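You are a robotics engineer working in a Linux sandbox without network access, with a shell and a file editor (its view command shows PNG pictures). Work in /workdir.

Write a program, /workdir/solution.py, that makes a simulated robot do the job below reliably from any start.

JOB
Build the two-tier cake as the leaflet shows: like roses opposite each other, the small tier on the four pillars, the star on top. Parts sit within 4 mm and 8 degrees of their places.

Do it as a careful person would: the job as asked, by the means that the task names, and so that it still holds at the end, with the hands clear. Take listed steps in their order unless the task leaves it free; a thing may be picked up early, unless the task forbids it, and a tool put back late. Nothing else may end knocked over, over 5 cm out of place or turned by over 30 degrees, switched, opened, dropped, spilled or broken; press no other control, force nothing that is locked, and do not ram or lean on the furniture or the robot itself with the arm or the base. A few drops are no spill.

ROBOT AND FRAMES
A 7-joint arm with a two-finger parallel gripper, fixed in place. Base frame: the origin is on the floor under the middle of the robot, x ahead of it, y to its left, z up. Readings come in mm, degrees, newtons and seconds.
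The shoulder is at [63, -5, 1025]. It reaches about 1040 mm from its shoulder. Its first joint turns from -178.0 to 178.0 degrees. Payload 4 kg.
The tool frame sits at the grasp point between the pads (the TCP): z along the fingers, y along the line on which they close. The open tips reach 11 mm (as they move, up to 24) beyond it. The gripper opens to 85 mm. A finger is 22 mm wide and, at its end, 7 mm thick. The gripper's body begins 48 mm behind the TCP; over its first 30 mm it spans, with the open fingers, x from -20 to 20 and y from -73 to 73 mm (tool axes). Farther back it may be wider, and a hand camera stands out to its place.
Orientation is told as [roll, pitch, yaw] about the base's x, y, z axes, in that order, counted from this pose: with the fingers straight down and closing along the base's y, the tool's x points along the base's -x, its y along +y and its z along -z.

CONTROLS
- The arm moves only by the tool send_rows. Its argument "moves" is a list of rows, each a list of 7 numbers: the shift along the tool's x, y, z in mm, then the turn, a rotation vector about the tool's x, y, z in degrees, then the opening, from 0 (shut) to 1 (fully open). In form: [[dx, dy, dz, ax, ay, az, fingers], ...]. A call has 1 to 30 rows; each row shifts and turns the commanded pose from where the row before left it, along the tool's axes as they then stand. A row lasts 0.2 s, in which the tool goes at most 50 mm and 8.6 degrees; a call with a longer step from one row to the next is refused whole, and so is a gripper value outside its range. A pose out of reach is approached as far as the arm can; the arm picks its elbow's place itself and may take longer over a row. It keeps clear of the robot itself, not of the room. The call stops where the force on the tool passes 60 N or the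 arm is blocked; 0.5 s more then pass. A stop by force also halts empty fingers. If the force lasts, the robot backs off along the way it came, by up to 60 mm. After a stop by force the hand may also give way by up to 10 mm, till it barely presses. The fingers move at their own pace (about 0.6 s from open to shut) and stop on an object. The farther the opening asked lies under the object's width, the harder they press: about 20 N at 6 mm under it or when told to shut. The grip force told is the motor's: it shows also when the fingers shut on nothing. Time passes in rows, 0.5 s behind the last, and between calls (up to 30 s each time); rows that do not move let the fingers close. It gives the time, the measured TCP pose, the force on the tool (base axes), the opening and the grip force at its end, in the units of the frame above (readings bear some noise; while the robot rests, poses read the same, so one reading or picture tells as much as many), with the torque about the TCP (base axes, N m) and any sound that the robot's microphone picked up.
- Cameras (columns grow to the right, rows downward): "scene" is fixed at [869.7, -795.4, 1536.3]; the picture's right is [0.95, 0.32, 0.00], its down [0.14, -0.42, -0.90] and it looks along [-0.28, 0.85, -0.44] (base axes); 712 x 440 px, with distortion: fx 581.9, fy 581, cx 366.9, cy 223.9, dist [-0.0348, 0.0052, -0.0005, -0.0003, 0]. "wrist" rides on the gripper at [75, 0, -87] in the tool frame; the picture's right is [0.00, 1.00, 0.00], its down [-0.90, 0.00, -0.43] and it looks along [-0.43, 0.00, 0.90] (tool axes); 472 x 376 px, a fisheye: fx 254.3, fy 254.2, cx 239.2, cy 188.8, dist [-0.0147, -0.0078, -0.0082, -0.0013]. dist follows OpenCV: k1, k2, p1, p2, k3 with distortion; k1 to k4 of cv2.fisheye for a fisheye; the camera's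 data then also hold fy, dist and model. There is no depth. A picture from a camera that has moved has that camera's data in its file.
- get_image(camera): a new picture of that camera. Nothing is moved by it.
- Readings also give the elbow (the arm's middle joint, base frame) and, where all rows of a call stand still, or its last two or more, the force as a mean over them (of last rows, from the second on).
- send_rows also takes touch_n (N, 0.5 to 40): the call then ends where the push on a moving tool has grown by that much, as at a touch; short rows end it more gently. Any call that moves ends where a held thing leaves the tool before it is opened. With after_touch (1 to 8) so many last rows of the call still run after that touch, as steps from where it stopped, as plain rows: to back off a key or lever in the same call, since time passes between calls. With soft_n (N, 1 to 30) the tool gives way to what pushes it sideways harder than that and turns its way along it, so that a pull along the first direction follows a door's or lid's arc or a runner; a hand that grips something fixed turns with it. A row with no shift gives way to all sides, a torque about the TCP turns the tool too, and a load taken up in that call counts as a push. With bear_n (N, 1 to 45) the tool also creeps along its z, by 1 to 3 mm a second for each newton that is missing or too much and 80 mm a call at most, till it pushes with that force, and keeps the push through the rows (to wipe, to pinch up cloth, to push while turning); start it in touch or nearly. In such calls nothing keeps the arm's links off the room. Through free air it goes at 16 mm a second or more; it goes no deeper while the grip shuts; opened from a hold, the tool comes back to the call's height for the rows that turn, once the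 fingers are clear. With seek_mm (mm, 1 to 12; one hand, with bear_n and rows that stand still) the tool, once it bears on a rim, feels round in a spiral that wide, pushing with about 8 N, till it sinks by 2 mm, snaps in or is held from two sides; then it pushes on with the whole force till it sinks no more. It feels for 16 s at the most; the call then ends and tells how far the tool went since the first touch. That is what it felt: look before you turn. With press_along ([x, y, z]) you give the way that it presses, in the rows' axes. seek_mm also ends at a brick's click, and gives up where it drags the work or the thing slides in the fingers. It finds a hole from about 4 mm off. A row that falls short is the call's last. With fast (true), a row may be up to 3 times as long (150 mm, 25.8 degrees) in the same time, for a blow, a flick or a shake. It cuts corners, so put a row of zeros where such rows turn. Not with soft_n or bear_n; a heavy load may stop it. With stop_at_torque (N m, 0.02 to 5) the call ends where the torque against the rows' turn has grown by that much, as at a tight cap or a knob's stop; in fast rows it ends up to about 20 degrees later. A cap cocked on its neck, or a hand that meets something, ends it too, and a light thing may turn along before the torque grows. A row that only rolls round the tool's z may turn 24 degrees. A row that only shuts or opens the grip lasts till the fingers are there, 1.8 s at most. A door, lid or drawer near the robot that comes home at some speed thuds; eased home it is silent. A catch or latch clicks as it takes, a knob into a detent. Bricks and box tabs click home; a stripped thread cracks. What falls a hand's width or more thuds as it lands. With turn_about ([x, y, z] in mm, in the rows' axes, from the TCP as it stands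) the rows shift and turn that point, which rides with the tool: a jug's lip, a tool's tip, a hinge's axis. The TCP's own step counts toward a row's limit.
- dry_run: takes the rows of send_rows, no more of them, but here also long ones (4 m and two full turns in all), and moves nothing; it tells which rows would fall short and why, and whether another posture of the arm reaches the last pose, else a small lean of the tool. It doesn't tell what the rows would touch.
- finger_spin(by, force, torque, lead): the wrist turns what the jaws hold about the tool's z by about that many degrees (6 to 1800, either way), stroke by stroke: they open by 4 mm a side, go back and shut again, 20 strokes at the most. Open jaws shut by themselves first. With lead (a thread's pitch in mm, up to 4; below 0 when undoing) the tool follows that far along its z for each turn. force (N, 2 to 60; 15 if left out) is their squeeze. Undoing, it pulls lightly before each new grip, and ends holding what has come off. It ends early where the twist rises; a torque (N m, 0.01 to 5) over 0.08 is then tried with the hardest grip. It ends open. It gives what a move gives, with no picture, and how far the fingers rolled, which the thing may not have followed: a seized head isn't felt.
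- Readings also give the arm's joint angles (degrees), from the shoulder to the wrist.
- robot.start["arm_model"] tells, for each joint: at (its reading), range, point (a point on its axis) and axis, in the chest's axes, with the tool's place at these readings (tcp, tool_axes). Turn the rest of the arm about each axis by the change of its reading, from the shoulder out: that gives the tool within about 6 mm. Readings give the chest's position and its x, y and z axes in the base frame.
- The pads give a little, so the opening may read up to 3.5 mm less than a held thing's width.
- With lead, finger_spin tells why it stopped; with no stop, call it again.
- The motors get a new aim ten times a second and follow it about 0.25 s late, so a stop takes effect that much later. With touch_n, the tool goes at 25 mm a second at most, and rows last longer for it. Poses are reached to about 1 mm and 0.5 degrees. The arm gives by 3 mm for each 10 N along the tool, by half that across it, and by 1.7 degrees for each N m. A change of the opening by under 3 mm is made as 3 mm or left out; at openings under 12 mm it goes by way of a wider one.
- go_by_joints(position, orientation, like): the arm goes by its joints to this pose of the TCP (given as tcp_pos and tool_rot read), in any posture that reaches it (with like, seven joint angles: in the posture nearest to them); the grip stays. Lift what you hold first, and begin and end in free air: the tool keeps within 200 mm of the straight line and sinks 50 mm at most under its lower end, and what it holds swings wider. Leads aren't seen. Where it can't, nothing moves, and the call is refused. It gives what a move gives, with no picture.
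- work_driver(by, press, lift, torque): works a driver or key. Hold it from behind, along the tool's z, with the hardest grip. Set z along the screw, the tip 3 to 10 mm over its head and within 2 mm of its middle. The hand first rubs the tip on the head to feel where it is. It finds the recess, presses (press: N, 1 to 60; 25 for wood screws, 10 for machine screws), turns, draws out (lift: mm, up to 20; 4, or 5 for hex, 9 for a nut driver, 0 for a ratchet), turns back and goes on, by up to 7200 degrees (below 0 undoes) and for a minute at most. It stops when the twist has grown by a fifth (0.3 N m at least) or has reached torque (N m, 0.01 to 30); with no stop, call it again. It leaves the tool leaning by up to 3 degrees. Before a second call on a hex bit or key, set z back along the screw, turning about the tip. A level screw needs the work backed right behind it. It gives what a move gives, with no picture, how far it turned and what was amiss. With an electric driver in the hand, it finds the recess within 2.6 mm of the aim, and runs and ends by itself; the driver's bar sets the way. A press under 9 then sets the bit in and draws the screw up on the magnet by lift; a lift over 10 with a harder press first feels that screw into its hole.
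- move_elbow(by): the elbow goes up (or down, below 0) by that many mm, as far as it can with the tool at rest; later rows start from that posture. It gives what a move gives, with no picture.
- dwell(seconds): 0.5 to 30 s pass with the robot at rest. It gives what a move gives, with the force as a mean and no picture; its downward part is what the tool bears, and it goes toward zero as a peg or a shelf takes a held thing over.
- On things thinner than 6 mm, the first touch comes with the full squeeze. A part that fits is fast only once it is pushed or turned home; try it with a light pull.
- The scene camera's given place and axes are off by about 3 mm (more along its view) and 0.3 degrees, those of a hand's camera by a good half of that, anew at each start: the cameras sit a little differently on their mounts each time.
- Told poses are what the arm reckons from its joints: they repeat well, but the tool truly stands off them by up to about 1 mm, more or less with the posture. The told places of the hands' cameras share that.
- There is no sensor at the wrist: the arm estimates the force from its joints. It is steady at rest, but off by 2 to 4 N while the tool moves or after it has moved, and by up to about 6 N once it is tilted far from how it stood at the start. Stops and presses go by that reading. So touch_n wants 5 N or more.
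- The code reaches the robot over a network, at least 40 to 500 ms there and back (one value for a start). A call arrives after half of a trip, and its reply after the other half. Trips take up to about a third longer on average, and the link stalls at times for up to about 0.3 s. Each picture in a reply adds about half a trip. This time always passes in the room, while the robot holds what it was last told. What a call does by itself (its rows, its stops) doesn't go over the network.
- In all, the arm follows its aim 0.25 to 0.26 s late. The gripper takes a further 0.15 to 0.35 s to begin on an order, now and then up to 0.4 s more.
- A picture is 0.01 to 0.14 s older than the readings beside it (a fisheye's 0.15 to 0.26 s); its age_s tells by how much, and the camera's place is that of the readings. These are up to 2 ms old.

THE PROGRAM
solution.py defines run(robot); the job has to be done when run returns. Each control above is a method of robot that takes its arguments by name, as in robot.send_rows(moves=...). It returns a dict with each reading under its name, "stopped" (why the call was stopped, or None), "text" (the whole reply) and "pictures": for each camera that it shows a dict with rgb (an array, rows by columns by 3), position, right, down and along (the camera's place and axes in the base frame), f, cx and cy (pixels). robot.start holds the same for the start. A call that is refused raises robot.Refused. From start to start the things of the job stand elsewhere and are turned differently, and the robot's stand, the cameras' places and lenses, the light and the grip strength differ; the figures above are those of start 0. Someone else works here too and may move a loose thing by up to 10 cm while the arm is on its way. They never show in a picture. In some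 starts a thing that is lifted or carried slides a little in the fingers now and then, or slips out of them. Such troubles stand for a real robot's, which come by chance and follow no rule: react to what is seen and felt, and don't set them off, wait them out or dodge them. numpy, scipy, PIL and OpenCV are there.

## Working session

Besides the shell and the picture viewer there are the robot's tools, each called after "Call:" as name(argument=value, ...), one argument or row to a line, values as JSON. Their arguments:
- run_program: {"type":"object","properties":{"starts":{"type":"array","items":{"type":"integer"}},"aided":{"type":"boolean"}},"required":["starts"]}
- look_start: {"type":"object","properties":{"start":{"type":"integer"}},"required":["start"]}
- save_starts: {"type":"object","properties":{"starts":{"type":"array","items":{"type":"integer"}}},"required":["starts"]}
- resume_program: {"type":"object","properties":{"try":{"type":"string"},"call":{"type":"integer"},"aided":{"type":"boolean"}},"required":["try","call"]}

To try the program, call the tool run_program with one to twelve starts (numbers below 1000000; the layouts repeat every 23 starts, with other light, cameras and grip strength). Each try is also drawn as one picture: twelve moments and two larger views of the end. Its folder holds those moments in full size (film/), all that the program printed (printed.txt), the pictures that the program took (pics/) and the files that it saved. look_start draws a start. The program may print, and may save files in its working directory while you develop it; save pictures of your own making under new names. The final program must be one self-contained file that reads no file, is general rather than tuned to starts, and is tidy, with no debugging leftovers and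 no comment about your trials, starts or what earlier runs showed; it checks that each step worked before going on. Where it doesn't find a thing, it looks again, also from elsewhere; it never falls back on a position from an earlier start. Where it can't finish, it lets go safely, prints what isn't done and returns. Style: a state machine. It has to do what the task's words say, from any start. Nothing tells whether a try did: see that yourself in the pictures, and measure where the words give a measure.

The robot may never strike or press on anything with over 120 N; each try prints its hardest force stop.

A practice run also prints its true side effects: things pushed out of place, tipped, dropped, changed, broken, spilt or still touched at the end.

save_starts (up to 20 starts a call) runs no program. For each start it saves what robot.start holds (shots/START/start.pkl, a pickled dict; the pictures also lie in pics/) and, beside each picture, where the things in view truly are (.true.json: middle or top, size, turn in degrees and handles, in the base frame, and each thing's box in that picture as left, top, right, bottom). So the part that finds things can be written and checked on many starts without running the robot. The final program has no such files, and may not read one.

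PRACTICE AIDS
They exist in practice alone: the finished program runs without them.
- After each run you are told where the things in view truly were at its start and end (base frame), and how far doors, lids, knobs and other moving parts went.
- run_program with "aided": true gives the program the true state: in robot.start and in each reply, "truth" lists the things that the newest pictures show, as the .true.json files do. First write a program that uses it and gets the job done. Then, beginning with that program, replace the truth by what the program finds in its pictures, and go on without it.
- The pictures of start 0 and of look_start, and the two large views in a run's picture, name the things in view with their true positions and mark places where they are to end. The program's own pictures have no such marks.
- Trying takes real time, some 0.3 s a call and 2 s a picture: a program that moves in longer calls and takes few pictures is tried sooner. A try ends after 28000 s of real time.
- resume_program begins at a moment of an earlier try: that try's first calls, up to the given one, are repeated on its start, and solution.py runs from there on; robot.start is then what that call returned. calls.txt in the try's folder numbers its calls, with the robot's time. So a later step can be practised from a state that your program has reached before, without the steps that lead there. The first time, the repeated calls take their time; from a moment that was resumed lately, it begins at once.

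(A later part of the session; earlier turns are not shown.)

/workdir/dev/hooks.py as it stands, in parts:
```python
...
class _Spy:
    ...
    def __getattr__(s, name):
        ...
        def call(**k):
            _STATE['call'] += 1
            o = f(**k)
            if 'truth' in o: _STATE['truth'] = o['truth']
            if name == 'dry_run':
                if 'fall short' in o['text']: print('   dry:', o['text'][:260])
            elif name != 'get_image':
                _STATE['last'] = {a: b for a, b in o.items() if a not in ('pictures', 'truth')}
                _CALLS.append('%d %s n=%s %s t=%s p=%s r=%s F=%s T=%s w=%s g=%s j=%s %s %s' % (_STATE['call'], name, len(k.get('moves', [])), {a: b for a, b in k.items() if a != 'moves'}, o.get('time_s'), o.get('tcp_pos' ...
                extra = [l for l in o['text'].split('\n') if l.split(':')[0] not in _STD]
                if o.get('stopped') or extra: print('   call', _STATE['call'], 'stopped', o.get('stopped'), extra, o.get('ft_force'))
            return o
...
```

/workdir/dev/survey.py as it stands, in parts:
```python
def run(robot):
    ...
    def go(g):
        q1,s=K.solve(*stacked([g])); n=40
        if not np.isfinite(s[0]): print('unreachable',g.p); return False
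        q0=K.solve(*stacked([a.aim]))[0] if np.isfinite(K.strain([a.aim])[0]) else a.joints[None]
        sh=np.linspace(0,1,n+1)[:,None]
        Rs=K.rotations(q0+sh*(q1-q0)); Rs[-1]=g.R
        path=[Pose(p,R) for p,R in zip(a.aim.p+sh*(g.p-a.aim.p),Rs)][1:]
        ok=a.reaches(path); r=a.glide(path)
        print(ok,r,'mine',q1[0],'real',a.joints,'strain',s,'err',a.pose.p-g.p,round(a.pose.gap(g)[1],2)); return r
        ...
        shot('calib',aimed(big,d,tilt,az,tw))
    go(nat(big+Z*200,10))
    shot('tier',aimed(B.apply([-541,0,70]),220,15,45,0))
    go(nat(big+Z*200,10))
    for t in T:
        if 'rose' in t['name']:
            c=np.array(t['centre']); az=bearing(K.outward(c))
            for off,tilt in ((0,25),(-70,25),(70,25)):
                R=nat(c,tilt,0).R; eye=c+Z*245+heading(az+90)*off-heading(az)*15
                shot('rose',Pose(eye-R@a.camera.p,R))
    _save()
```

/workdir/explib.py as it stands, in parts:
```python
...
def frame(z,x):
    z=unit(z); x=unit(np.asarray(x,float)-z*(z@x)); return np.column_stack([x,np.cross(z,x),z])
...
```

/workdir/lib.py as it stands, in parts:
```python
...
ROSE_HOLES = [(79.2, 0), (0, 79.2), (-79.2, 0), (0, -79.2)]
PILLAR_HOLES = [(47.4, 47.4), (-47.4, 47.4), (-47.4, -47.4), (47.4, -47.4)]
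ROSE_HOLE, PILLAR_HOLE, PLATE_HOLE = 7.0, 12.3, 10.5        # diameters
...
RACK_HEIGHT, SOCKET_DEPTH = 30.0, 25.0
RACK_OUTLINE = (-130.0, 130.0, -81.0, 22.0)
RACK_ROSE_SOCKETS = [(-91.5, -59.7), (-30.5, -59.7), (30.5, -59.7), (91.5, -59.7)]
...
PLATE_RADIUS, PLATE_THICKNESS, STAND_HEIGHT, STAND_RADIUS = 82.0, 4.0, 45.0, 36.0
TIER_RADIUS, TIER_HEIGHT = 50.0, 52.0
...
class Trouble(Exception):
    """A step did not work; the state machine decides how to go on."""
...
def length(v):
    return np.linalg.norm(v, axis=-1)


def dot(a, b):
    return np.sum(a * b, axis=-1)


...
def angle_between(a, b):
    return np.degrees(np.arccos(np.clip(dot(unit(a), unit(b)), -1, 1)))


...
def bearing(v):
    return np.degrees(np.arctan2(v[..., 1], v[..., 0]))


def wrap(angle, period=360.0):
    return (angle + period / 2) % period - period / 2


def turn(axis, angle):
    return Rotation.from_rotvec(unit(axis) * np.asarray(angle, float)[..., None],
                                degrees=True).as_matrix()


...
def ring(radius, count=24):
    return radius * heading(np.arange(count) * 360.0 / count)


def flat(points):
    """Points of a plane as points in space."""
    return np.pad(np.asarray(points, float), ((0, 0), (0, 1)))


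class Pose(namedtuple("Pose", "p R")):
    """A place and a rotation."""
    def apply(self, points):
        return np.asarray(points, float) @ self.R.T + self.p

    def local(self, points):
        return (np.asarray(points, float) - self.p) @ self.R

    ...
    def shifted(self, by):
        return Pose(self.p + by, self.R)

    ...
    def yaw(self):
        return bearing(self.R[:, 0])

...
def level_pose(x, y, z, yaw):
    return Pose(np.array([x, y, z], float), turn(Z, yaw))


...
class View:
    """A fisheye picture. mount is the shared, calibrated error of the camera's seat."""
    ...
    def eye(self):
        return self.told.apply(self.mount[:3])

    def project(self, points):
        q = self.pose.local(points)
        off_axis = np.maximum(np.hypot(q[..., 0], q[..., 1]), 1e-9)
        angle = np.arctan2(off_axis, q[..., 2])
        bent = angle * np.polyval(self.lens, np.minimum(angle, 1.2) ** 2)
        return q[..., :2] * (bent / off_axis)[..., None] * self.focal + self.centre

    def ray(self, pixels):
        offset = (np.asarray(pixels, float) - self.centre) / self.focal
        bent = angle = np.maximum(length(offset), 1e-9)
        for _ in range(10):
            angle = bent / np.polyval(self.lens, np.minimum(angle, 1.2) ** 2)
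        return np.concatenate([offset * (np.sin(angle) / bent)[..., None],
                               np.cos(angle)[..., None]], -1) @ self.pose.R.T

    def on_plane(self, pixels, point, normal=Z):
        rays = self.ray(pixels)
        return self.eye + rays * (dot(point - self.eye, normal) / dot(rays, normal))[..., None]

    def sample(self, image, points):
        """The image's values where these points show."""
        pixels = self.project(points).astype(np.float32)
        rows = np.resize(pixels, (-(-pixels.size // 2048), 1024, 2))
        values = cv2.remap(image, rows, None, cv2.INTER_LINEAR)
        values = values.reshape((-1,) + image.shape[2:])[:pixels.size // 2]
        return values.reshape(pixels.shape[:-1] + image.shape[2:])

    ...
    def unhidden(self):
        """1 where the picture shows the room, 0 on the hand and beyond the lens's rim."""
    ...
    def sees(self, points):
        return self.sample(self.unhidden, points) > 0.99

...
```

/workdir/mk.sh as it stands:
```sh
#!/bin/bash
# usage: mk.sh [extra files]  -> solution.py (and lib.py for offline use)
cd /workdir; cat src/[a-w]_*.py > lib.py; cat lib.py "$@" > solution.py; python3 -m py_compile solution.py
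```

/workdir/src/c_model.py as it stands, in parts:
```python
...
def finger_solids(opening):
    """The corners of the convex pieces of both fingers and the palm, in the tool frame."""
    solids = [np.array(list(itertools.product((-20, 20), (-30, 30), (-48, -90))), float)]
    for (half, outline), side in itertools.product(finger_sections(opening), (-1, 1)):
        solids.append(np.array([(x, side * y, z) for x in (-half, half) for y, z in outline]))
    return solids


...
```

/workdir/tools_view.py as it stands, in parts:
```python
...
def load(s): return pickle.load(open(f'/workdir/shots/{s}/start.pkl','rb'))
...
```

```bash
cd /workdir; grep -v "joints allow" runs/006_start8/printed.txt | head -16; cat > offline.py <<'E'
import pickle, glob, json, numpy as np, cv2
import lib
from lib import *
np.set_printoptions(precision=1, suppress=True, linewidth=200)
def views(run, mount=None):
    if not run.startswith('runs'): run=glob.glob('/workdir/runs/%s_*'%run)[0]
    L=pickle.load(open(run+'/views.pkl','rb')); out=[]
    for n,d in enumerate(L):
        v=View.__new__(View); v.rgb=d['rgb'].astype(np.float32); v.told=Pose(*d['told']); v.tool=Pose(*d['tool']); v.opening=d['opening']
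        v.focal,v.centre,v.lens=d['focal'],d['centre'],d['lens']; v.mount=d['mount'] if mount is None else mount; v.tag=d['tag']; v.n=n; v.call=d['call']; v.last=d['last']
        t=d['truth']; v.truth=t['things'] if isinstance(t,dict) else t
        out.append(v)
    return out
def bgr(v): return np.ascontiguousarray(v.rgb.astype(np.uint8)[...,::-1])
def sheet(ims,out='/workdir/v/a.png',cols=4,scale=1.0,labels=None):
    ims=[cv2.resize(i,None,fx=scale,fy=scale,interpolation=cv2.INTER_CUBIC if scale>1 else cv2.INTER_AREA) for i in ims]
    ims=[i if i.ndim==3 else cv2.cvtColor(i,cv2.COLOR_GRAY2BGR) for i in ims]
    if labels:
        for i,l in zip(ims,labels): cv2.putText(i,str(l),(3,13),0,.45,(0,0,0),3); cv2.putText(i,str(l),(3,13),0,.45,(0,255,0),1)
    h=max(i.shape[0] for i in ims); w=max(i.shape[1] for i in ims)
    ims=[cv2.copyMakeBorder(i,0,h-i.shape[0],0,w-i.shape[1],0) for i in ims]
    while len(ims)%cols: ims.append(np.zeros_like(ims[0]))
    cv2.imwrite(out,np.vstack([np.hstack(ims[i:i+cols]) for i in range(0,len(ims),cols)]))
def crop(v,pt,r=40,im=None):
    c=v.project(np.array(pt,float)) if len(pt)==3 else pt
    return cv2.getRectSubPix(bgr(v) if im is None else im,(2*r+1,2*r+1),(round(float(c[0])),round(float(c[1]))))
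E
python3 -c "
from offline import *
V=views('006')
ims=[]
for v in V[:16]:
    im=bgr(v); cs,_=cv2.findContours(v.unhidden.astype(np.uint8),cv2.RETR_LIST,cv2.CHAIN_APPROX_NONE); cv2.drawContours(im,cs,-1,(0,255,0),1); ims.append(im)
sheet(ims,scale=.85,labels=[v.tag for v in V])
"
```

```text
True True mine [ 9.5 -9.4  0.  93.8  0.  75.7 -0. ] real [-27.4 -10.2 -28.   93.   -7.7  76.3   8.9] strain [0.] err [-0.1 -0.1  0.1] 0.14
True True mine [ 72.    7.6  -0.   80.1   4.5  83.4 -27.1] real [ 27.3  14.9 -59.9  78.7  19.6  86.1 -40.4] strain [0.1] err [-0.9  0.6 -0.8] 0.39
True True mine [32.4  3.2 -0.  85.  -2.2 82.  12.7] real [-12.1   6.9 -50.5  83.6   4.   82.3   7.3] strain [0.] err [ 0.2  0.3 -0.3] 0.38
True True mine [ 3.3 17.7 -0.  67.  -6.6 87.8 41.5] real [-23.3  23.3 -44.8  65.5  11.6  88.7  28. ] strain [0.1] err [ 0.2  0.8 -0.6] 0.38
True True mine [ -9.6  40.7   0.   28.7  -8.4 104.7  52. ] real [-18.8  44.2 -40.   27.6  21.9 105.7  42.3] strain [0.5] err [-0.1  0.5 -0.7] 0.22
True True mine [32.4  6.6 -0.  84.5  0.  78.9 -0. ] real [ -5.4  10.3 -46.1  83.5   8.8  79.2  -7.9] strain [0.] err [-0.7  1.   0.3] 0.25
True True mine [ 26.5  -1.    0.  111.1  -5.7  55.7  21.1] real [-17.8   0.2 -43.6 110.1  -5.7  55.6  21.7] strain [0.] err [-0.  -0.2 -0.5] 0.22
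True True mine [ 30.8  -0.8   0.  106.3  -4.2  60.  -64.2] real [-13.1   0.7 -43.6 105.1  -3.9  60.  -63.8] strain [0.] err [ 0.3  0.9 -0.5] 0.17
True True mine [ 24.1   0.7   0.  104.8  -6.1  60.6 103.2] real [-25.8   3.3 -52.1 103.6  -2.4  60.2 100.2] strain [0.] err [-0.3  0.8 -0.8] 0.26
unreachable [ 343.2  154.  1014.9]
True True mine [ 72.2   8.    0.  108.7  36.7  72.3 -51.6] real [ 45.6  10.  -30.9 108.   40.9  75.7 -56.1] strain [0.1] err [-0.9  0.9 -0.3] 0.23
True True mine [32.4  6.6 -0.  84.5  0.  78.9 -0. ] real [ 14.4   7.7 -20.9  83.8   3.1  79.   -2.8] strain [0.] err [-0.1  0.9 -0.4] 0.15
True True mine [ 77.8   2.    0.  108.5   9.6  57.2 -37.2] real [ 39.3   4.  -40.7 107.5  13.3  57.6 -40.7] strain [0.1] err [-0.9  0.6  0.2] 0.2
True True mine [32.4  6.6 -0.  84.5  0.  78.9 -0. ] real [ 14.6   7.5 -20.4  84.2   2.9  78.6  -2.6] strain [0.] err [-0.5  0.3 -0.8] 0.23
True True mine [  4.9  -2.1   0.  120.7   0.   36.4  -0. ] real [ -1.7  -2.   -6.  120.6  -0.9  36.5   1.1] strain [0.1] err [-1.   0.7 -0.7] 0.21
True True mine [-10.2  -0.9  -0.  119.5 -10.4  37.6  21.9] real [ -7.9  -0.8   2.6 119.6 -10.7  37.7  22.5] strain [0.1] err [-0.4  0.2 -0.7] 0.21
```

View /workdir/v/a.png

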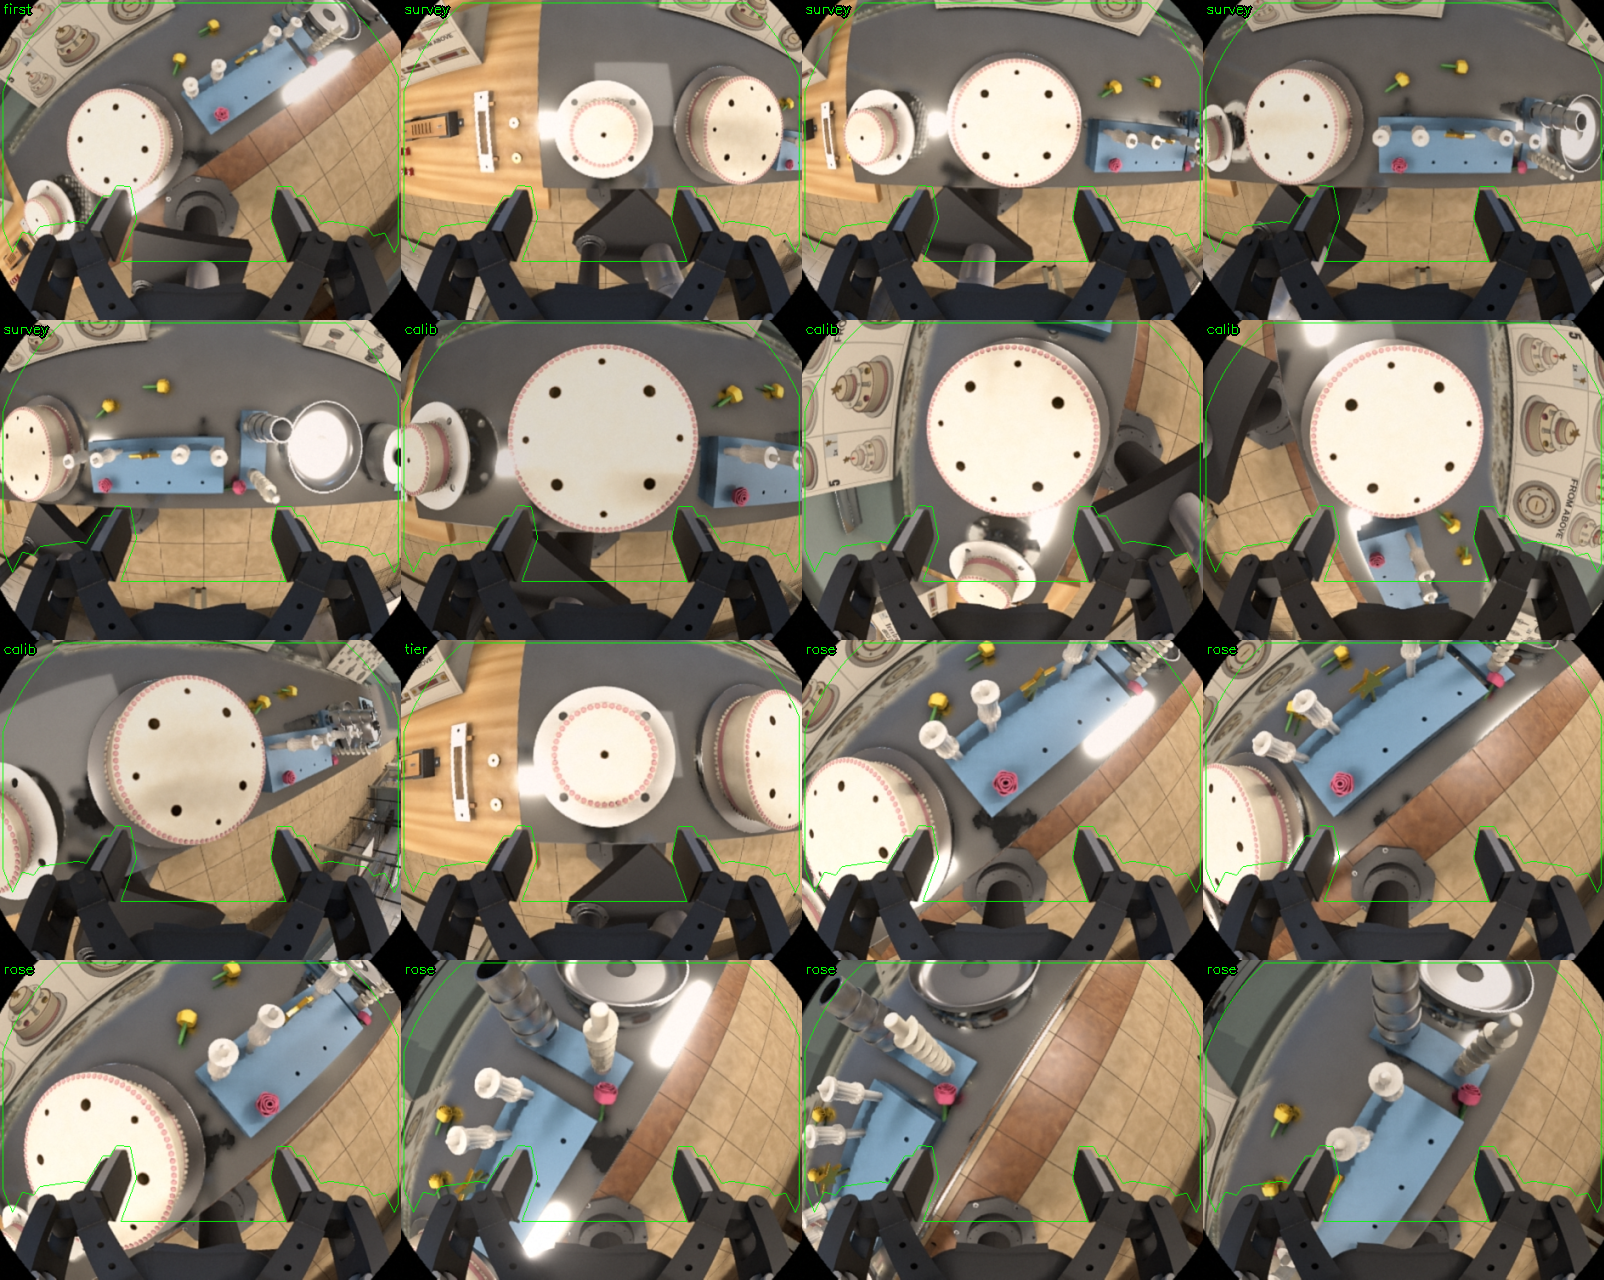

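```bash
cd /workdir; sed -i "s/eye=c+Z\*245/eye=c+Z*275/; s/        print(ok,r,'mine'.*return r/        return r/; s/print('unreachable',g.p); //" dev/survey.py; sed -i "s/not in _STD\]$/not in _STD and 'joints allow' not in l]/" dev/hooks.py; sed -i 's/itertools.product((-20, 20), (-30, 30), (-48, -90))/itertools.product((-12, 12), (-30, 30), (-48, -90))/' src/c_model.py; ./mk.sh dev/hooks.py dev/survey.py
```

```text
(no output)
```

Call:
run_program(
  starts=[23,26,30,34,35,39,40,44],
  aided=true,
)

```text
start 23: the program ran to its end; ended at 102 s after 72 calls; force stops 0; side effects: none; picture: runs/007_start23/film.png
truly, at the start (base frame, mm): large cake tier middle [472.0, 375.0, 891.0], turned -41.0 degrees; small cake tier middle [256.0, 503.0, 921.0], turned -45.0 degrees; cake pillar middle [559.0, 201.0, 920.0], turned -45.0 degrees; pink sugar rose middle [568.0, 54.0, 863.0], turned -121.0 degrees; cake pillar middle [595.0, 164.0, 920.0], turned -45.0 degrees; pink sugar rose middle [688.0, 231.0, 863.0], turned -135.0 degrees; cake pillar middle [682.0, 80.0, 920.0], turned -45.0 degrees; yellow sugar rose middle [714.0, 163.0, 863.0], turned 116.0 degrees; cake pillar middle [717.0, 42.0, 920.0], turned -45.0 degrees; yellow sugar rose middle [659.0, 16.0, 880.0], turned -45.0 degrees; star topper middle [638.0, 120.0, 904.0], turned -45.0 degrees
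truly, at the end (base frame, mm): large cake tier middle [472.0, 375.0, 891.0], turned -41.0 degrees; small cake tier middle [256.0, 503.0, 921.0], turned -45.0 degrees; cake pillar middle [559.0, 201.0, 920.0], turned -45.0 degrees; pink sugar rose middle [568.0, 54.0, 863.0], turned -121.0 degrees; cake pillar middle [595.0, 164.0, 920.0], turned -45.0 degrees; pink sugar rose middle [688.0, 231.0, 863.0], turned -135.0 degrees; cake pillar middle [682.0, 80.0, 920.0], turned -45.0 degrees; yellow sugar rose middle [714.0, 163.0, 863.0], turned 116.0 degrees; cake pillar middle [717.0, 42.0, 920.0], turned -45.0 degrees; yellow sugar rose middle [659.0, 16.0, 880.0], turned -45.0 degrees; star topper middle [638.0, 120.0, 904.0], turned -45.0 degrees; fountain auger middle [733.0, -45.0, 928.0], turned -45.0 degrees; fountain column middle [797.0, 19.0, 930.0], turned -45.0 degrees; fountain basin middle [880.0, -107.0, 868.0], turned -45.0 degrees; cake leaflet middle [701.0, 517.0, 983.0], turned -41.0 degrees

start 26: the program ran to its end; ended at 84 s after 75 calls; force stops 0; side effects: none; picture: runs/007_start26/film.png
truly, at the start (base frame, mm): large cake tier middle [329.0, 367.0, 891.0], turned -49.0 degrees; small cake tier middle [150.0, 539.0, 921.0], turned -45.0 degrees; cake pillar middle [453.0, 236.0, 920.0], turned -45.0 degrees; pink sugar rose middle [565.0, -23.0, 863.0], turned 47.0 degrees; cake pillar middle [489.0, 199.0, 920.0], turned -45.0 degrees; pink sugar rose middle [510.0, 48.0, 859.0], turned -128.0 degrees; cake pillar middle [576.0, 115.0, 920.0], turned -45.0 degrees; yellow sugar rose middle [563.0, 281.0, 863.0], turned -161.0 degrees; cake pillar middle [611.0, 78.0, 920.0], turned -45.0 degrees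; yellow sugar rose middle [641.0, 233.0, 863.0], turned 81.0 degrees; star topper middle [532.0, 155.0, 904.0], turned -45.0 degrees; fountain auger middle [627.0, -9.0, 928.0], turned -45.0 degrees; fountain column middle [691.0, 54.0, 930.0], turned -45.0 degrees
truly, at the end (base frame, mm): large cake tier middle [329.0, 367.0, 891.0], turned -49.0 degrees; small cake tier middle [150.0, 539.0, 921.0], turned -45.0 degrees; cake pillar middle [453.0, 236.0, 920.0], turned -45.0 degrees; pink sugar rose middle [565.0, -23.0, 863.0], turned 47.0 degrees; cake pillar middle [489.0, 199.0, 920.0], turned -45.0 degrees; pink sugar rose middle [510.0, 48.0, 859.0], turned -128.0 degrees; cake pillar middle [576.0, 115.0, 920.0], turned -45.0 degrees; yellow sugar rose middle [563.0, 281.0, 863.0], turned -161.0 degrees; cake pillar middle [611.0, 78.0, 920.0], turned -45.0 degrees; yellow sugar rose middle [641.0, 233.0, 863.0], turned 81.0 degrees; star topper middle [532.0, 155.0, 904.0], turned -45.0 degrees; fountain column middle [691.0, 54.0, 930.0], turned -45.0 degrees; fountain auger middle [627.0, -9.0, 928.0], turned -45.0 degrees; cake leaflet middle [510.0, 575.0, 983.0], turned -54.0 degrees; fountain basin middle [774.0, -72.0, 868.0], turned -45.0 degrees

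start 30: the program ran to its end; ended at 70 s after 72 calls; force stops 0; side effects: none; picture: runs/007_start30/film.png
truly, at the start (base frame, mm): large cake tier middle [391.0, 284.0, 891.0], turned -38.0 degrees; small cake tier middle [185.0, 433.0, 921.0], turned -45.0 degrees; cake pillar middle [488.0, 130.0, 920.0], turned -45.0 degrees; pink sugar rose middle [672.0, 3.0, 863.0], turned 23.0 degrees; cake pillar middle [525.0, 93.0, 920.0], turned -45.0 degrees; pink sugar rose middle [615.0, -99.0, 863.0], turned -31.0 degrees; cake pillar middle [611.0, 9.0, 920.0], turned -45.0 degrees; yellow sugar rose middle [741.0, 125.0, 863.0], turned -66.0 degrees; cake pillar middle [646.0, -28.0, 920.0], turned -45.0 degrees; yellow sugar rose middle [596.0, 238.0, 859.0], turned -26.0 degrees; star topper middle [567.0, 49.0, 904.0], turned -45.0 degrees; cake leaflet middle [607.0, 455.0, 983.0], turned -50.0 degrees; fountain auger middle [663.0, -115.0, 928.0], turned -45.0 degrees; fountain column middle [726.0, -52.0, 930.0], turned -45.0 degrees
truly, at the end (base frame, mm): large cake tier middle [391.0, 284.0, 891.0], turned -38.0 degrees; small cake tier middle [185.0, 433.0, 921.0], turned -45.0 degrees; cake pillar middle [488.0, 130.0, 920.0], turned -45.0 degrees; pink sugar rose middle [672.0, 3.0, 863.0], turned 23.0 degrees; cake pillar middle [525.0, 93.0, 920.0], turned -45.0 degrees; pink sugar rose middle [615.0, -99.0, 863.0], turned -31.0 degrees; cake pillar middle [611.0, 9.0, 920.0], turned -45.0 degrees; yellow sugar rose middle [741.0, 125.0, 863.0], turned -66.0 degrees; cake pillar middle [646.0, -28.0, 920.0], turned -45.0 degrees; yellow sugar rose middle [596.0, 238.0, 859.0], turned -26.0 degrees; star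 topper middle [567.0, 49.0, 904.0], turned -45.0 degrees; cake leaflet middle [607.0, 455.0, 983.0], turned -50.0 degrees; fountain column middle [726.0, -52.0, 930.0], turned -45.0 degrees; fountain auger middle [663.0, -115.0, 928.0], turned -45.0 degrees

start 34: the program ran to its end; ended at 99 s after 72 calls; force stops 0; side effects: none; picture: runs/007_start34/film.png
truly, at the start (base frame, mm): large cake tier middle [285.0, 339.0, 891.0], turned -43.0 degrees; small cake tier middle [79.0, 468.0, 921.0], turned -45.0 degrees; cake pillar middle [382.0, 165.0, 920.0], turned -45.0 degrees; pink sugar rose middle [508.0, -72.0, 874.0], turned -15.0 degrees; cake pillar middle [419.0, 129.0, 920.0], turned -45.0 degrees; pink sugar rose middle [457.0, 255.0, 863.0], turned 60.0 degrees; cake pillar middle [505.0, 45.0, 920.0], turned -45.0 degrees; yellow sugar rose middle [440.0, 23.0, 880.0], turned -45.0 degrees; cake pillar middle [540.0, 7.0, 920.0], turned -45.0 degrees; yellow sugar rose middle [531.0, 180.0, 863.0], turned -3.0 degrees; star topper middle [461.0, 85.0, 904.0], turned -45.0 degrees; cake leaflet middle [474.0, 525.0, 983.0], turned -38.0 degrees
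truly, at the end (base frame, mm): large cake tier middle [285.0, 339.0, 891.0], turned -43.0 degrees; small cake tier middle [79.0, 468.0, 921.0], turned -45.0 degrees; cake pillar middle [382.0, 165.0, 920.0], turned -45.0 degrees; pink sugar rose middle [508.0, -72.0, 874.0], turned -15.0 degrees; cake pillar middle [419.0, 129.0, 920.0], turned -45.0 degrees; pink sugar rose middle [457.0, 255.0, 863.0], turned 60.0 degrees; cake pillar middle [505.0, 45.0, 920.0], turned -45.0 degrees; yellow sugar rose middle [440.0, 23.0, 880.0], turned -45.0 degrees; cake pillar middle [540.0, 7.0, 920.0], turned -45.0 degrees; yellow sugar rose middle [531.0, 180.0, 863.0], turned -3.0 degrees; star topper middle [461.0, 85.0, 904.0], turned -45.0 degrees; cake leaflet middle [474.0, 525.0, 983.0], turned -38.0 degrees; fountain column middle [620.0, -16.0, 930.0], turned -45.0 degrees; fountain auger middle [556.0, -80.0, 928.0], turned -45.0 degrees

start 35: the program ran to its end; ended at 72 s after 63 calls; force stops 0; side effects: none; picture: runs/007_start35/film.png
truly, at the start (base frame, mm): large cake tier middle [478.0, 390.0, 891.0], turned -44.0 degrees; small cake tier middle [256.0, 503.0, 921.0], turned -45.0 degrees; cake pillar middle [559.0, 201.0, 920.0], turned -45.0 degrees; pink sugar rose middle [754.0, 288.0, 863.0], turned 144.0 degrees; cake pillar middle [595.0, 164.0, 920.0], turned -45.0 degrees; cake pillar middle [682.0, 80.0, 920.0], turned -45.0 degrees; yellow sugar rose middle [616.0, 6.0, 863.0], turned 4.0 degrees; cake pillar middle [717.0, 42.0, 920.0], turned -45.0 degrees; yellow sugar rose middle [808.0, 230.0, 859.0], turned 110.0 degrees; star topper middle [638.0, 120.0, 904.0], turned -45.0 degrees; fountain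 auger middle [733.0, -45.0, 928.0], turned -45.0 degrees; fountain column middle [797.0, 19.0, 930.0], turned -45.0 degrees
truly, at the end (base frame, mm): large cake tier middle [478.0, 390.0, 891.0], turned -44.0 degrees; small cake tier middle [256.0, 503.0, 921.0], turned -45.0 degrees; cake pillar middle [559.0, 201.0, 920.0], turned -45.0 degrees; pink sugar rose middle [754.0, 288.0, 863.0], turned 144.0 degrees; cake pillar middle [595.0, 164.0, 920.0], turned -45.0 degrees; cake pillar middle [682.0, 80.0, 920.0], turned -45.0 degrees; yellow sugar rose middle [616.0, 6.0, 863.0], turned 4.0 degrees; cake pillar middle [717.0, 42.0, 920.0], turned -45.0 degrees; yellow sugar rose middle [808.0, 230.0, 859.0], turned 110.0 degrees; star topper middle [638.0, 120.0, 904.0], turned -45.0 degrees; cake leaflet middle [662.0, 548.0, 983.0], turned -45.0 degrees; fountain column middle [797.0, 19.0, 930.0], turned -45.0 degrees; fountain auger middle [733.0, -45.0, 928.0], turned -45.0 degrees; fountain basin middle [880.0, -107.0, 868.0], turned -45.0 degrees

start 39: the program ran to its end; ended at 88 s after 75 calls; force stops 0; side effects: none; picture: runs/007_start39/film.png
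truly, at the start (base frame, mm): large cake tier middle [447.0, 332.0, 891.0], turned -42.0 degrees; small cake tier middle [221.0, 468.0, 921.0], turned -45.0 degrees; cake pillar middle [523.0, 165.0, 920.0], turned -45.0 degrees; pink sugar rose middle [569.0, -29.0, 863.0], turned -85.0 degrees; cake pillar middle [560.0, 129.0, 920.0], turned -45.0 degrees; pink sugar rose middle [812.0, 108.0, 863.0], turned -3.0 degrees; cake pillar middle [646.0, 45.0, 920.0], turned -45.0 degrees; yellow sugar rose middle [611.0, 134.0, 863.0], turned 32.0 degrees; cake pillar middle [682.0, 7.0, 920.0], turned -45.0 degrees; yellow sugar rose middle [663.0, 198.0, 859.0], turned -119.0 degrees; star topper middle [602.0, 84.0, 904.0], turned -45.0 degrees; fountain auger middle [698.0, -80.0, 928.0], turned -45.0 degrees
truly, at the end (base frame, mm): large cake tier middle [447.0, 332.0, 891.0], turned -42.0 degrees; small cake tier middle [221.0, 468.0, 921.0], turned -45.0 degrees; cake pillar middle [523.0, 165.0, 920.0], turned -45.0 degrees; pink sugar rose middle [569.0, -29.0, 863.0], turned -85.0 degrees; cake pillar middle [560.0, 129.0, 920.0], turned -45.0 degrees; pink sugar rose middle [812.0, 108.0, 863.0], turned -3.0 degrees; cake pillar middle [646.0, 45.0, 920.0], turned -45.0 degrees; yellow sugar rose middle [611.0, 134.0, 863.0], turned 32.0 degrees; cake pillar middle [682.0, 7.0, 920.0], turned -45.0 degrees; yellow sugar rose middle [663.0, 198.0, 859.0], turned -119.0 degrees; star topper middle [602.0, 84.0, 904.0], turned -45.0 degrees; cake leaflet middle [606.0, 564.0, 983.0], turned -46.0 degrees; fountain column middle [762.0, -16.0, 930.0], turned -45.0 degrees; fountain auger middle [698.0, -80.0, 928.0], turned -45.0 degrees

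start 40: the program ran to its end; ended at 102 s after 75 calls; force stops 0; side effects: none; picture: runs/007_start40/film.png
truly, at the start (base frame, mm): large cake tier middle [381.0, 440.0, 891.0], turned -50.0 degrees; small cake tier middle [185.0, 574.0, 921.0], turned -45.0 degrees; cake pillar middle [488.0, 271.0, 920.0], turned -45.0 degrees; pink sugar rose middle [504.0, 316.0, 863.0], turned 44.0 degrees; cake pillar middle [525.0, 235.0, 920.0], turned -45.0 degrees; pink sugar rose middle [670.0, 179.0, 863.0], turned 149.0 degrees; cake pillar middle [611.0, 151.0, 920.0], turned -45.0 degrees; yellow sugar rose middle [677.0, 363.0, 863.0], turned 171.0 degrees; cake pillar middle [646.0, 113.0, 920.0], turned -45.0 degrees; yellow sugar rose middle [606.0, 254.0, 859.0], turned 87.0 degrees; star topper middle [567.0, 190.0, 904.0], turned -45.0 degrees
truly, at the end (base frame, mm): large cake tier middle [381.0, 440.0, 891.0], turned -50.0 degrees; small cake tier middle [185.0, 574.0, 921.0], turned -45.0 degrees; cake pillar middle [488.0, 271.0, 920.0], turned -45.0 degrees; pink sugar rose middle [504.0, 316.0, 863.0], turned 44.0 degrees; cake pillar middle [525.0, 235.0, 920.0], turned -45.0 degrees; pink sugar rose middle [670.0, 179.0, 863.0], turned 149.0 degrees; cake pillar middle [611.0, 151.0, 920.0], turned -45.0 degrees; yellow sugar rose middle [677.0, 363.0, 863.0], turned 171.0 degrees; cake pillar middle [646.0, 113.0, 920.0], turned -45.0 degrees; yellow sugar rose middle [606.0, 254.0, 859.0], turned 87.0 degrees; star topper middle [567.0, 190.0, 904.0], turned -45.0 degrees; fountain column middle [726.0, 90.0, 930.0], turned -45.0 degrees; fountain auger middle [663.0, 26.0, 928.0], turned -45.0 degrees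; cake leaflet middle [533.0, 680.0, 983.0], turned -46.0 degrees

start 44: the program ran to its end; ended at 77 s after 72 calls; force stops 0; side effects: none; picture: runs/007_start44/film.png
truly, at the start (base frame, mm): large cake tier middle [482.0, 386.0, 891.0], turned -48.0 degrees; small cake tier middle [256.0, 503.0, 921.0], turned -45.0 degrees; cake pillar middle [559.0, 201.0, 920.0], turned -45.0 degrees; pink sugar rose middle [723.0, 199.0, 863.0], turned -155.0 degrees; cake pillar middle [595.0, 164.0, 920.0], turned -45.0 degrees; pink sugar rose middle [635.0, 256.0, 863.0], turned 140.0 degrees; cake pillar middle [682.0, 80.0, 920.0], turned -45.0 degrees; yellow sugar rose middle [866.0, 156.0, 863.0], turned -10.0 degrees; cake pillar middle [717.0, 42.0, 920.0], turned -45.0 degrees; yellow sugar rose middle [724.0, 124.0, 859.0], turned 47.0 degrees; star topper middle [638.0, 120.0, 904.0], turned -45.0 degrees; fountain auger middle [733.0, -45.0, 928.0], turned -45.0 degrees
truly, at the end (base frame, mm): large cake tier middle [482.0, 386.0, 891.0], turned -48.0 degrees; small cake tier middle [256.0, 503.0, 921.0], turned -45.0 degrees; cake pillar middle [559.0, 201.0, 920.0], turned -45.0 degrees; pink sugar rose middle [723.0, 199.0, 863.0], turned -155.0 degrees; cake pillar middle [595.0, 164.0, 920.0], turned -45.0 degrees; pink sugar rose middle [635.0, 256.0, 863.0], turned 140.0 degrees; cake pillar middle [682.0, 80.0, 920.0], turned -45.0 degrees; yellow sugar rose middle [866.0, 156.0, 863.0], turned -10.0 degrees; cake pillar middle [717.0, 42.0, 920.0], turned -45.0 degrees; yellow sugar rose middle [724.0, 124.0, 859.0], turned 47.0 degrees; star topper middle [638.0, 120.0, 904.0], turned -45.0 degrees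; fountain column middle [797.0, 19.0, 930.0], turned -45.0 degrees; fountain auger middle [733.0, -45.0, 928.0], turned -45.0 degrees; cake leaflet middle [694.0, 532.0, 983.0], turned -45.0 degrees; fountain basin middle [880.0, -107.0, 868.0], turned -45.0 degrees
```

```bash
cd /workdir; cat > src/e_see.py <<'E'
# --------------------------------------------------------------------------------------
# Finding the cakes, the rack and the leaflet
# --------------------------------------------------------------------------------------
def top_view(view, frame, reach, pitch, image=None):
    """The picture laid onto the frame's x-y plane: (points, values, visible)."""
    steps = np.arange(-reach, reach + pitch / 2, pitch)
    points = frame.p + steps[None, :, None] * frame.R[:, 0] + steps[:, None, None] * frame.R[:, 1]
    return points, view.sample(view.rgb if image is None else image, points), view.sees(points)


def dark_spot(view, point, diameter, slack=3.0):
    """The middle of the round, level hole of that size near the point, or None."""
    pitch = diameter / 24
    points, rgb, visible = top_view(view, Pose(point, np.eye(3)), diameter + slack, pitch)
    grey = rgb.mean(-1)
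    near = length(points - point) < diameter / 2 + slack
    if not visible[near].all():
        return None
    dark, light = np.percentile(grey[near], 4), np.percentile(grey[visible], 70)
    if dark > 0.8 * light:
        return None
    labels, count = ndimage.label(grey < (dark + light) / 2)
    for label in range(1, count + 1):
        inside = points[labels == label]
        size = 2 * pitch * np.sqrt(len(inside) / np.pi)
        middle = inside.mean(0)
        if (0.65 < size / diameter < 1.35 and length(middle - point) < slack
                and length(inside - middle).max() < 0.65 * size + 0.4):
            return middle
    return None


def dark_dots(view, height):
    """Where small dark dots on a lighter ground would lie, were they at that height."""
    grey = cv2.GaussianBlur(view.rgb.mean(-1), (0, 0), 0.6)
    ground = cv2.morphologyEx(grey, cv2.MORPH_CLOSE, np.ones((25, 25), np.uint8))
    mask = ((grey < 0.68 * ground) & (ground > 70)).astype(np.uint8)
    _, _, stats, middles = cv2.connectedComponentsWithStats(mask)
    area, box = stats[1:, 4], stats[1:, 2] * stats[1:, 3]
    middles = middles[1:][(area >= 4) & (area < 600) & (area > 0.45 * box)]
    middles = middles[view.ray(middles)[:, 2] < -0.15]
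    points = view.on_plane(middles, height * Z)
    return points[view.sees(points)] if len(points) else points


def fit_level(model, seen):
    """The level pose that lays the model's points onto the seen ones, and the worst miss."""
    a, b = model - model.mean(0), seen - seen.mean(0)
    rotation = turn(Z, np.degrees(np.arctan2(np.cross(a, b)[:, 2].sum(), dot(a, b).sum())))
    pose = Pose(seen.mean(0) - rotation @ model.mean(0), rotation)
    return pose, length(pose.apply(model) - seen).max()


def match_pattern(pattern, dots, least, slack=4.0):
    """Level poses under which at least that many of the pattern's points fall on dots."""
    found = []
    spacing = length(dots[:, None] - dots[None])
    for pair in itertools.combinations(range(len(pattern)), 2):
        model = pattern[list(pair)]
        for ends in np.argwhere(np.abs(spacing - length(model[1] - model[0])) < slack):
            pose = fit_level(model, dots[ends])[0]
            gaps = length(pose.apply(pattern)[:, None] - dots[None])
            hit = gaps.min(1) < slack
            if hit.sum() >= least:
                pose, miss = fit_level(pattern[hit], dots[gaps.argmin(1)[hit]])
                found.append((-hit.sum(), miss, pose))
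    return [pose for _, _, pose in sorted(found, key=lambda entry: entry[:2])]


def nearest_quarter(pose, yaw):
    """The fourfold symmetric pose, turned by quarters to lie nearest to that yaw."""
    return Pose(pose.p, turn(Z, yaw + wrap(pose.yaw - yaw, 90.0)))


CAKE_HOLES = flat(ROSE_HOLES + PILLAR_HOLES)
CAKE_HOLE_SIZES = [ROSE_HOLE] * 4 + [PILLAR_HOLE] * 4


def cake_holes(view, cake, slack=3.0):
    """The open holes of the large tier that show: {index: place}."""
    spots = {index: dark_spot(view, point, CAKE_HOLE_SIZES[index], slack)
             for index, point in enumerate(cake.apply(CAKE_HOLES))}
    return {index: spot for index, spot in spots.items() if spot is not None}


def find_cake(view, height, yaw=0.0):
    """The pose of the large tier's top, from at least four open holes."""
    best, most = None, 3
    for guess in match_pattern(CAKE_HOLES, dark_dots(view, height), 4, 5.0)[:12]:
        guess = nearest_quarter(guess, yaw)
        holes = cake_holes(view, guess, 5.0)
        if len(holes) > most and is_icing(view, guess.apply(ring(45.0))):
            pose, miss = fit_level(CAKE_HOLES[list(holes)], np.array(list(holes.values())))
            if miss < 4:
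                best, most = pose, len(holes)
    return best


def is_icing(view, points):
    """Whether the points look plain and pale."""
    seen = view.sees(points)
    if seen.sum() < 6:
        return False
    rgb = view.sample(view.rgb, points[seen])
    pale = (rgb.min(-1) > 0.55 * rgb.max(-1)) & (rgb.mean(-1) > 0.6 * np.median(rgb.mean(-1)))
    return pale.mean() > 0.75 and np.median(rgb.mean(-1)) > np.median(view.rgb.mean(-1))


def calibrate(views, cake):
    """Fits the camera's seat (in place) and the large tier's pose to its holes in all views."""
    mount, sightings = views[0].mount, []
    for view in views:
        holes = cake_holes(view, cake, 7.0)
        if len(holes) >= 5:
            sightings.append((view, list(holes), view.project(np.array(list(holes.values())))))
    if len(sightings) < 3:
        raise Trouble("the large tier's holes do not show in enough pictures")

    def misses(values):
        mount[:] = values[:6]
        pose, slips = level_pose(*values[6:10]), values[10:].reshape(-1, 3)
        parts = [(view.project(pose.apply(CAKE_HOLES[index]) + slip) - pixels).ravel() / 0.2
                 for (view, index, pixels), slip in zip(sightings, slips)]
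        return np.concatenate(parts + [values[:3] / 1.8, values[3:6] / 0.2, slips.ravel() / 0.3])

    fit = least_squares(misses, np.r_[mount, cake.p, cake.yaw, np.zeros(3 * len(sightings))],
                        loss="soft_l1", f_scale=2.0)
    mount[:] = fit.x[:6]
    return level_pose(*fit.x[6:10]), np.sqrt(np.mean(fit.fun ** 2))


def blueness(view):
    rgb = view.rgb + 4
    return (rgb[..., 2] - rgb[..., 0]) / (rgb[..., 2] + rgb[..., 0])


def find_rack(view, counter, cake):
    """The bench frame, from the rack's row of rose sockets on its blue top."""
    left, right, front, back = RACK_OUTLINE
    top = flat(list(itertools.product(np.linspace(left + 7, right - 7, 18),
                                      np.linspace(front + 7, -20, 6))))
    around = flat([(x, front - 28) for x in np.linspace(left, right, 12)]
                  + [(x, y) for x in (left - 14, right + 14) for y in np.linspace(front, -20, 6)])
    sockets, blue = flat(RACK_ROSE_SOCKETS), blueness(view)
    dots = dark_dots(view, counter + RACK_HEIGHT)
    best, best_score = None, 0.08
    for guess in match_pattern(sockets, dots[view.sample(blue, dots + 8 * X) > 0.03], 2, 3.0):
        if guess.local(cake.p)[0] > 0 or view.sees(guess.apply(top)).mean() < 0.7:
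            continue
        score = (np.percentile(view.sample(blue, guess.apply(top)), 15)
                 - np.percentile(view.sample(blue, guess.apply(around)), 30))
        if score > best_score + 0.01:
            best, best_score = guess, score
    return None if best is None else best.shifted(-RACK_HEIGHT * Z)


def refine_rack(views, bench):
    """The bench frame fitted to the rose sockets in several views, or None."""
    sockets, model, seen = flat(RACK_ROSE_SOCKETS) + RACK_HEIGHT * Z, [], []
    for view, socket in itertools.product(views, sockets):
        point = bench.apply(socket)
        if angle_between(view.eye - point, Z) < 35:
            spot = dark_spot(view, point, ROSE_HOLE, 6.0)
            if spot is not None:
                model.append(socket)
                seen.append(spot)
    if len(np.unique(model, axis=0)) < 2:
        return None
    return fit_level(np.array(model), np.array(seen))[0]


def beads(view, guess, radius):
    """How well a ring of pink beads shows around the guess: their redness over the icing's."""
    rgb = view.rgb + 4
    red = (rgb[..., 0] - rgb[..., 1]) / (rgb[..., 0] + rgb[..., 1])
    on, inside = guess + ring(radius, 60), guess + ring(radius - 10, 60)
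    seen = view.sees(on) & view.sees(inside)
    if seen.sum() < 20:
        return 0.0
    return float(np.median((view.sample(red, on) - view.sample(red, inside))[seen]))


def find_tier_top(view, height):
    """The star's hole in the small tier's top at that height, or None."""
    dots = [dot_ for dot_ in dark_dots(view, height)
            if is_icing(view, dot_ + ring(25.0)) and beads(view, dot_, TIER_RADIUS - 4) > 0.012]
    spots = [dark_spot(view, dot_, ROSE_HOLE + 0.5) for dot_ in dots]
    spots = [spot for spot in spots if spot is not None]
    return max(spots, key=lambda spot: beads(view, spot, TIER_RADIUS - 4), default=None)


def find_tier(views, base, yaw):
    """The pose of the small tier's underside, which is at the height base, or None."""
    tops = [(view, find_tier_top(view, base + TIER_HEIGHT)) for view in views]
    tops = [(view, top) for view, top in tops if top is not None]
    if not tops:
        return None
    middle = np.median([top for _, top in tops], axis=0) - TIER_HEIGHT * Z
    plate, radius, turns = middle + PLATE_THICKNESS * Z, length(PILLAR_HOLES[0]), []
    for view, top in tops:
        centre = np.r_[top[:2], plate[2]]
        for point in dark_dots(view, plate[2]):
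            spot = dark_spot(view, point, PLATE_HOLE) if abs(length(point - centre) - radius) < 4 \
                else None
            if spot is not None:
                turns.append(wrap(bearing(spot - centre) - 45 - yaw, 90.0))
    if len(turns) < 2:
        return None
    turns = turns[0] + wrap(np.array(turns) - turns[0], 90.0)
    return level_pose(*middle, yaw + np.mean(turns[np.abs(turns - np.median(turns)) < 3]))


E
cat src/[a-w]_*.py > lib.py; cat > t1.py <<'E'
from offline import *
import time
def tr(V,name):
    for v in V:
        for t in v.truth or []:
            if name in t['name']: return t
np.set_printoptions(precision=2)
for run in sorted(glob.glob('runs/00[67]_*')):
    m=np.zeros(6); V=views(run,m); t0=time.time()
    T=tr(V,'large'); cs=[find_cake(v,932,-45) for v in V]
    n=sum(c is not None for c in cs); bad=sum(c is not None and length(c.p[:2]-T['centre'][:2])>8 for c in cs)
    cv=[v for v in V if v.tag in('calib',)]+V[2:3]
    cake,rms=calibrate(cv,cs[2])
    print(run,'first',cs[0] is not None,n,len(V),bad,len(cv),'err',cake.p-[*T['centre'][:2],932],round(wrap(cake.yaw-T['yaw'],90),1),'rms %.2f'%rms,m)
    S=tr(V,'star')['centre']; rs=[find_rack(v,cake.p[2]-82,cake) for v in V[:5]]
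    b=refine_rack(V[2:5],[r for r in rs if r is not None][-1])
    print('    rack',[None if r is None else (r.p[:2]-S[:2]).round(1).tolist() for r in rs],b.p[:2]-S[:2],round(b.yaw,2))
    t=find_tier([v for v in V if v.tag in('tier',)]+V[1:2],cake.p[2]-82+45,-45); S=tr(V,'small')['centre']
    print('    tier',None if t is None else (t.p[:2]-S[:2],round(t.yaw,2)),[ (i,(x[:2]-S[:2]).round(1).tolist()) for i,x in enumerate(find_tier_top(v,947) for v in V) if x is not None], round(time.time()-t0,1))
E
python3 t1.py
```

```text
runs/006_start8 first True 12 22 0 5 err [-0.11 -0.53 -0.3 ] 0.5 rms 0.49 [ 1.52  1.43 -4.02 -0.19  0.04  0.03]
    rack [[1.4, 0.3], None, None, [0.0, -0.3], [-1.0, 0.8]] [-0.61  0.16] -45.06
    tier (array([-0.15, -0.52]), np.float64(-45.03)) [(1, [-0.4, -0.7]), (2, [-1.9, 1.7]), (3, [292.3, -349.1]), (4, [416.2, -475.1]), (5, [-3.8, 3.3]), (9, [0.1, -0.3]), (16, [291.1, -312.2])] 6.3
runs/007_start23 first True 10 22 0 6 err [-0.07 -0.86 -1.02] -0.0 rms 0.55 [ 0.    0.85 -7.41 -0.14  0.04  0.11]
    rack [None, None, None, [-0.2, 0.1], [-40.7, 39.4]] [-42.62  42.4 ] -44.98
    tier (array([ 0.16, -0.04]), np.float64(-44.86)) [(0, [0.1, 0.4]), (1, [0.1, -0.0]), (2, [-1.6, 0.4]), (4, [-2.7, 1.0]), (6, [243.4, -304.8]), (7, [-2.1, 0.1]), (9, [0.3, 0.1])] 7.8
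runs/007_start26 first True 11 23 0 6 err [ 0.36  1.15 -0.47] -0.1 rms 0.63 [ 0.98 -0.92 -4.97 -0.14  0.19 -0.05]
    rack [[42.7, -40.5], None, [2.5, 1.8], [0.3, 1.1], [-0.8, 1.8]] [0.28 1.15] -45.22
    tier (array([0.15, 0.3 ]), np.float64(-45.05)) [(1, [0.1, 0.3]), (2, [-0.9, 2.8]), (5, [-2.0, 2.5]), (6, [-3.7, 4.2]), (8, [-2.4, 2.8]), (10, [0.3, 0.4])] 9.6
runs/007_start30 first True 10 22 0 5 err [0.   0.64 0.15] -0.2 rms 0.52 [-1.55 -0.58 -0.71 -0.03  0.1  -0.04]
    rack [[1.6, 0.9], None, [2.8, -0.4], [0.8, 1.4], [-0.2, 1.9]] [0.58 1.44] -45.05
    tier (array([0.01, 0.46]), np.float64(-44.92)) [(0, [-2.0, 1.9]), (1, [-0.3, 0.9]), (2, [-1.4, 1.7]), (4, [417.5, -474.2]), (5, [-3.6, 3.2]), (7, [240.8, -309.1]), (9, [0.3, 0.0])] 7.8
runs/007_start34 first True 12 22 0 5 err [-0.27 -0.23 -0.8 ] 0.1 rms 0.50 [-0.52 -0.33 -3.67 -0.2   0.05  0.02]
    rack [None, None, [2.5, -1.5], [-0.2, -0.2], [-1.8, 1.0]] [-0.44  0.18] -44.91
    tier (array([ 0.07, -0.13]), np.float64(-44.73)) [(0, [372.0, -433.7]), (2, [-1.9, 0.7]), (5, [-2.9, 0.8]), (7, [240.8, -303.9]), (9, [0.1, -0.1])] 9.8
runs/007_start35 first True 10 19 0 6 err [-0.38 -0.48 -0.91] 0.0 rms 0.50 [ 0.07  1.14 -3.3  -0.17  0.02  0.02]
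    rack [[0.3, -0.6], None, [1.2, -3.1], [-0.7, -1.1], [1.1, -5.1]] [-0.46 -1.29] -45.1
    tier (array([ 0.02, -0.36]), np.float64(-45.12)) [(0, [-0.9, 1.1]), (1, [-0.0, -0.3]), (2, [-1.2, 1.4]), (4, [-3.3, 1.3]), (6, [243.6, -300.9]), (7, [-2.5, 0.5]), (9, [0.2, -0.3])] 7.0
runs/007_start39 first True 11 23 0 6 err [-0.76  0.52 -0.13] -0.4 rms 0.58 [ 1.06  1.96 -6.05  0.08  0.18  0.04]
    rack [[-0.0, 1.8], None, [1.1, -1.6], [-0.3, 1.1], [-1.6, 2.7]] [-0.85  1.72] -44.99
    tier (array([-0.95,  0.19]), np.float64(-45.16)) [(0, [-3.0, 4.0]), (1, [-1.2, 0.1]), (2, [-3.0, 2.6]), (4, [415.4, -474.5]), (5, [-4.0, 2.4]), (8, [-4.6, 3.3]), (10, [-0.7, 0.2])] 10.1
runs/007_start40 first True 14 23 0 6 err [ 0.18 -0.01 -0.37] -0.0 rms 0.47 [ 0.48 -0.34 -5.07 -0.    0.07 -0.04]
    rack [[0.9, -0.3], None, [1.2, -1.7], [-0.2, 0.8], [-1.3, 2.0]] [-0.55  1.02] -45.06
    tier (array([ 0.39, -0.21]), np.float64(-45.08)) [(0, [-0.7, 2.2]), (1, [0.2, -0.3]), (2, [-1.3, 1.9]), (5, [-2.2, 2.0]), (8, [-2.3, 2.0]), (10, [0.6, -0.1])] 9.8
runs/007_start44 first True 11 22 0 6 err [-0.38  0.32 -1.21] -0.5 rms 0.77 [ 0.49  0.63 -4.67 -0.01 -0.07  0.11]
    rack [[0.1, 2.3], None, [1.2, -1.3], [-0.6, 0.6], [1.5, -3.8]] [-0.09  0.23] -45.04
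    tier (array([-0.7 ,  0.68]), np.float64(-45.07)) [(0, [-1.4, 3.6]), (1, [-0.7, 0.8]), (2, [-1.8, 2.5]), (4, [-3.5, 3.5]), (7, [-2.2, 2.3]), (9, [-0.5, 0.7]), (11, [419.1, -430.0]), (14, [329.7, -343.2]), (19, [422.4, -428.1])] 8.5
```

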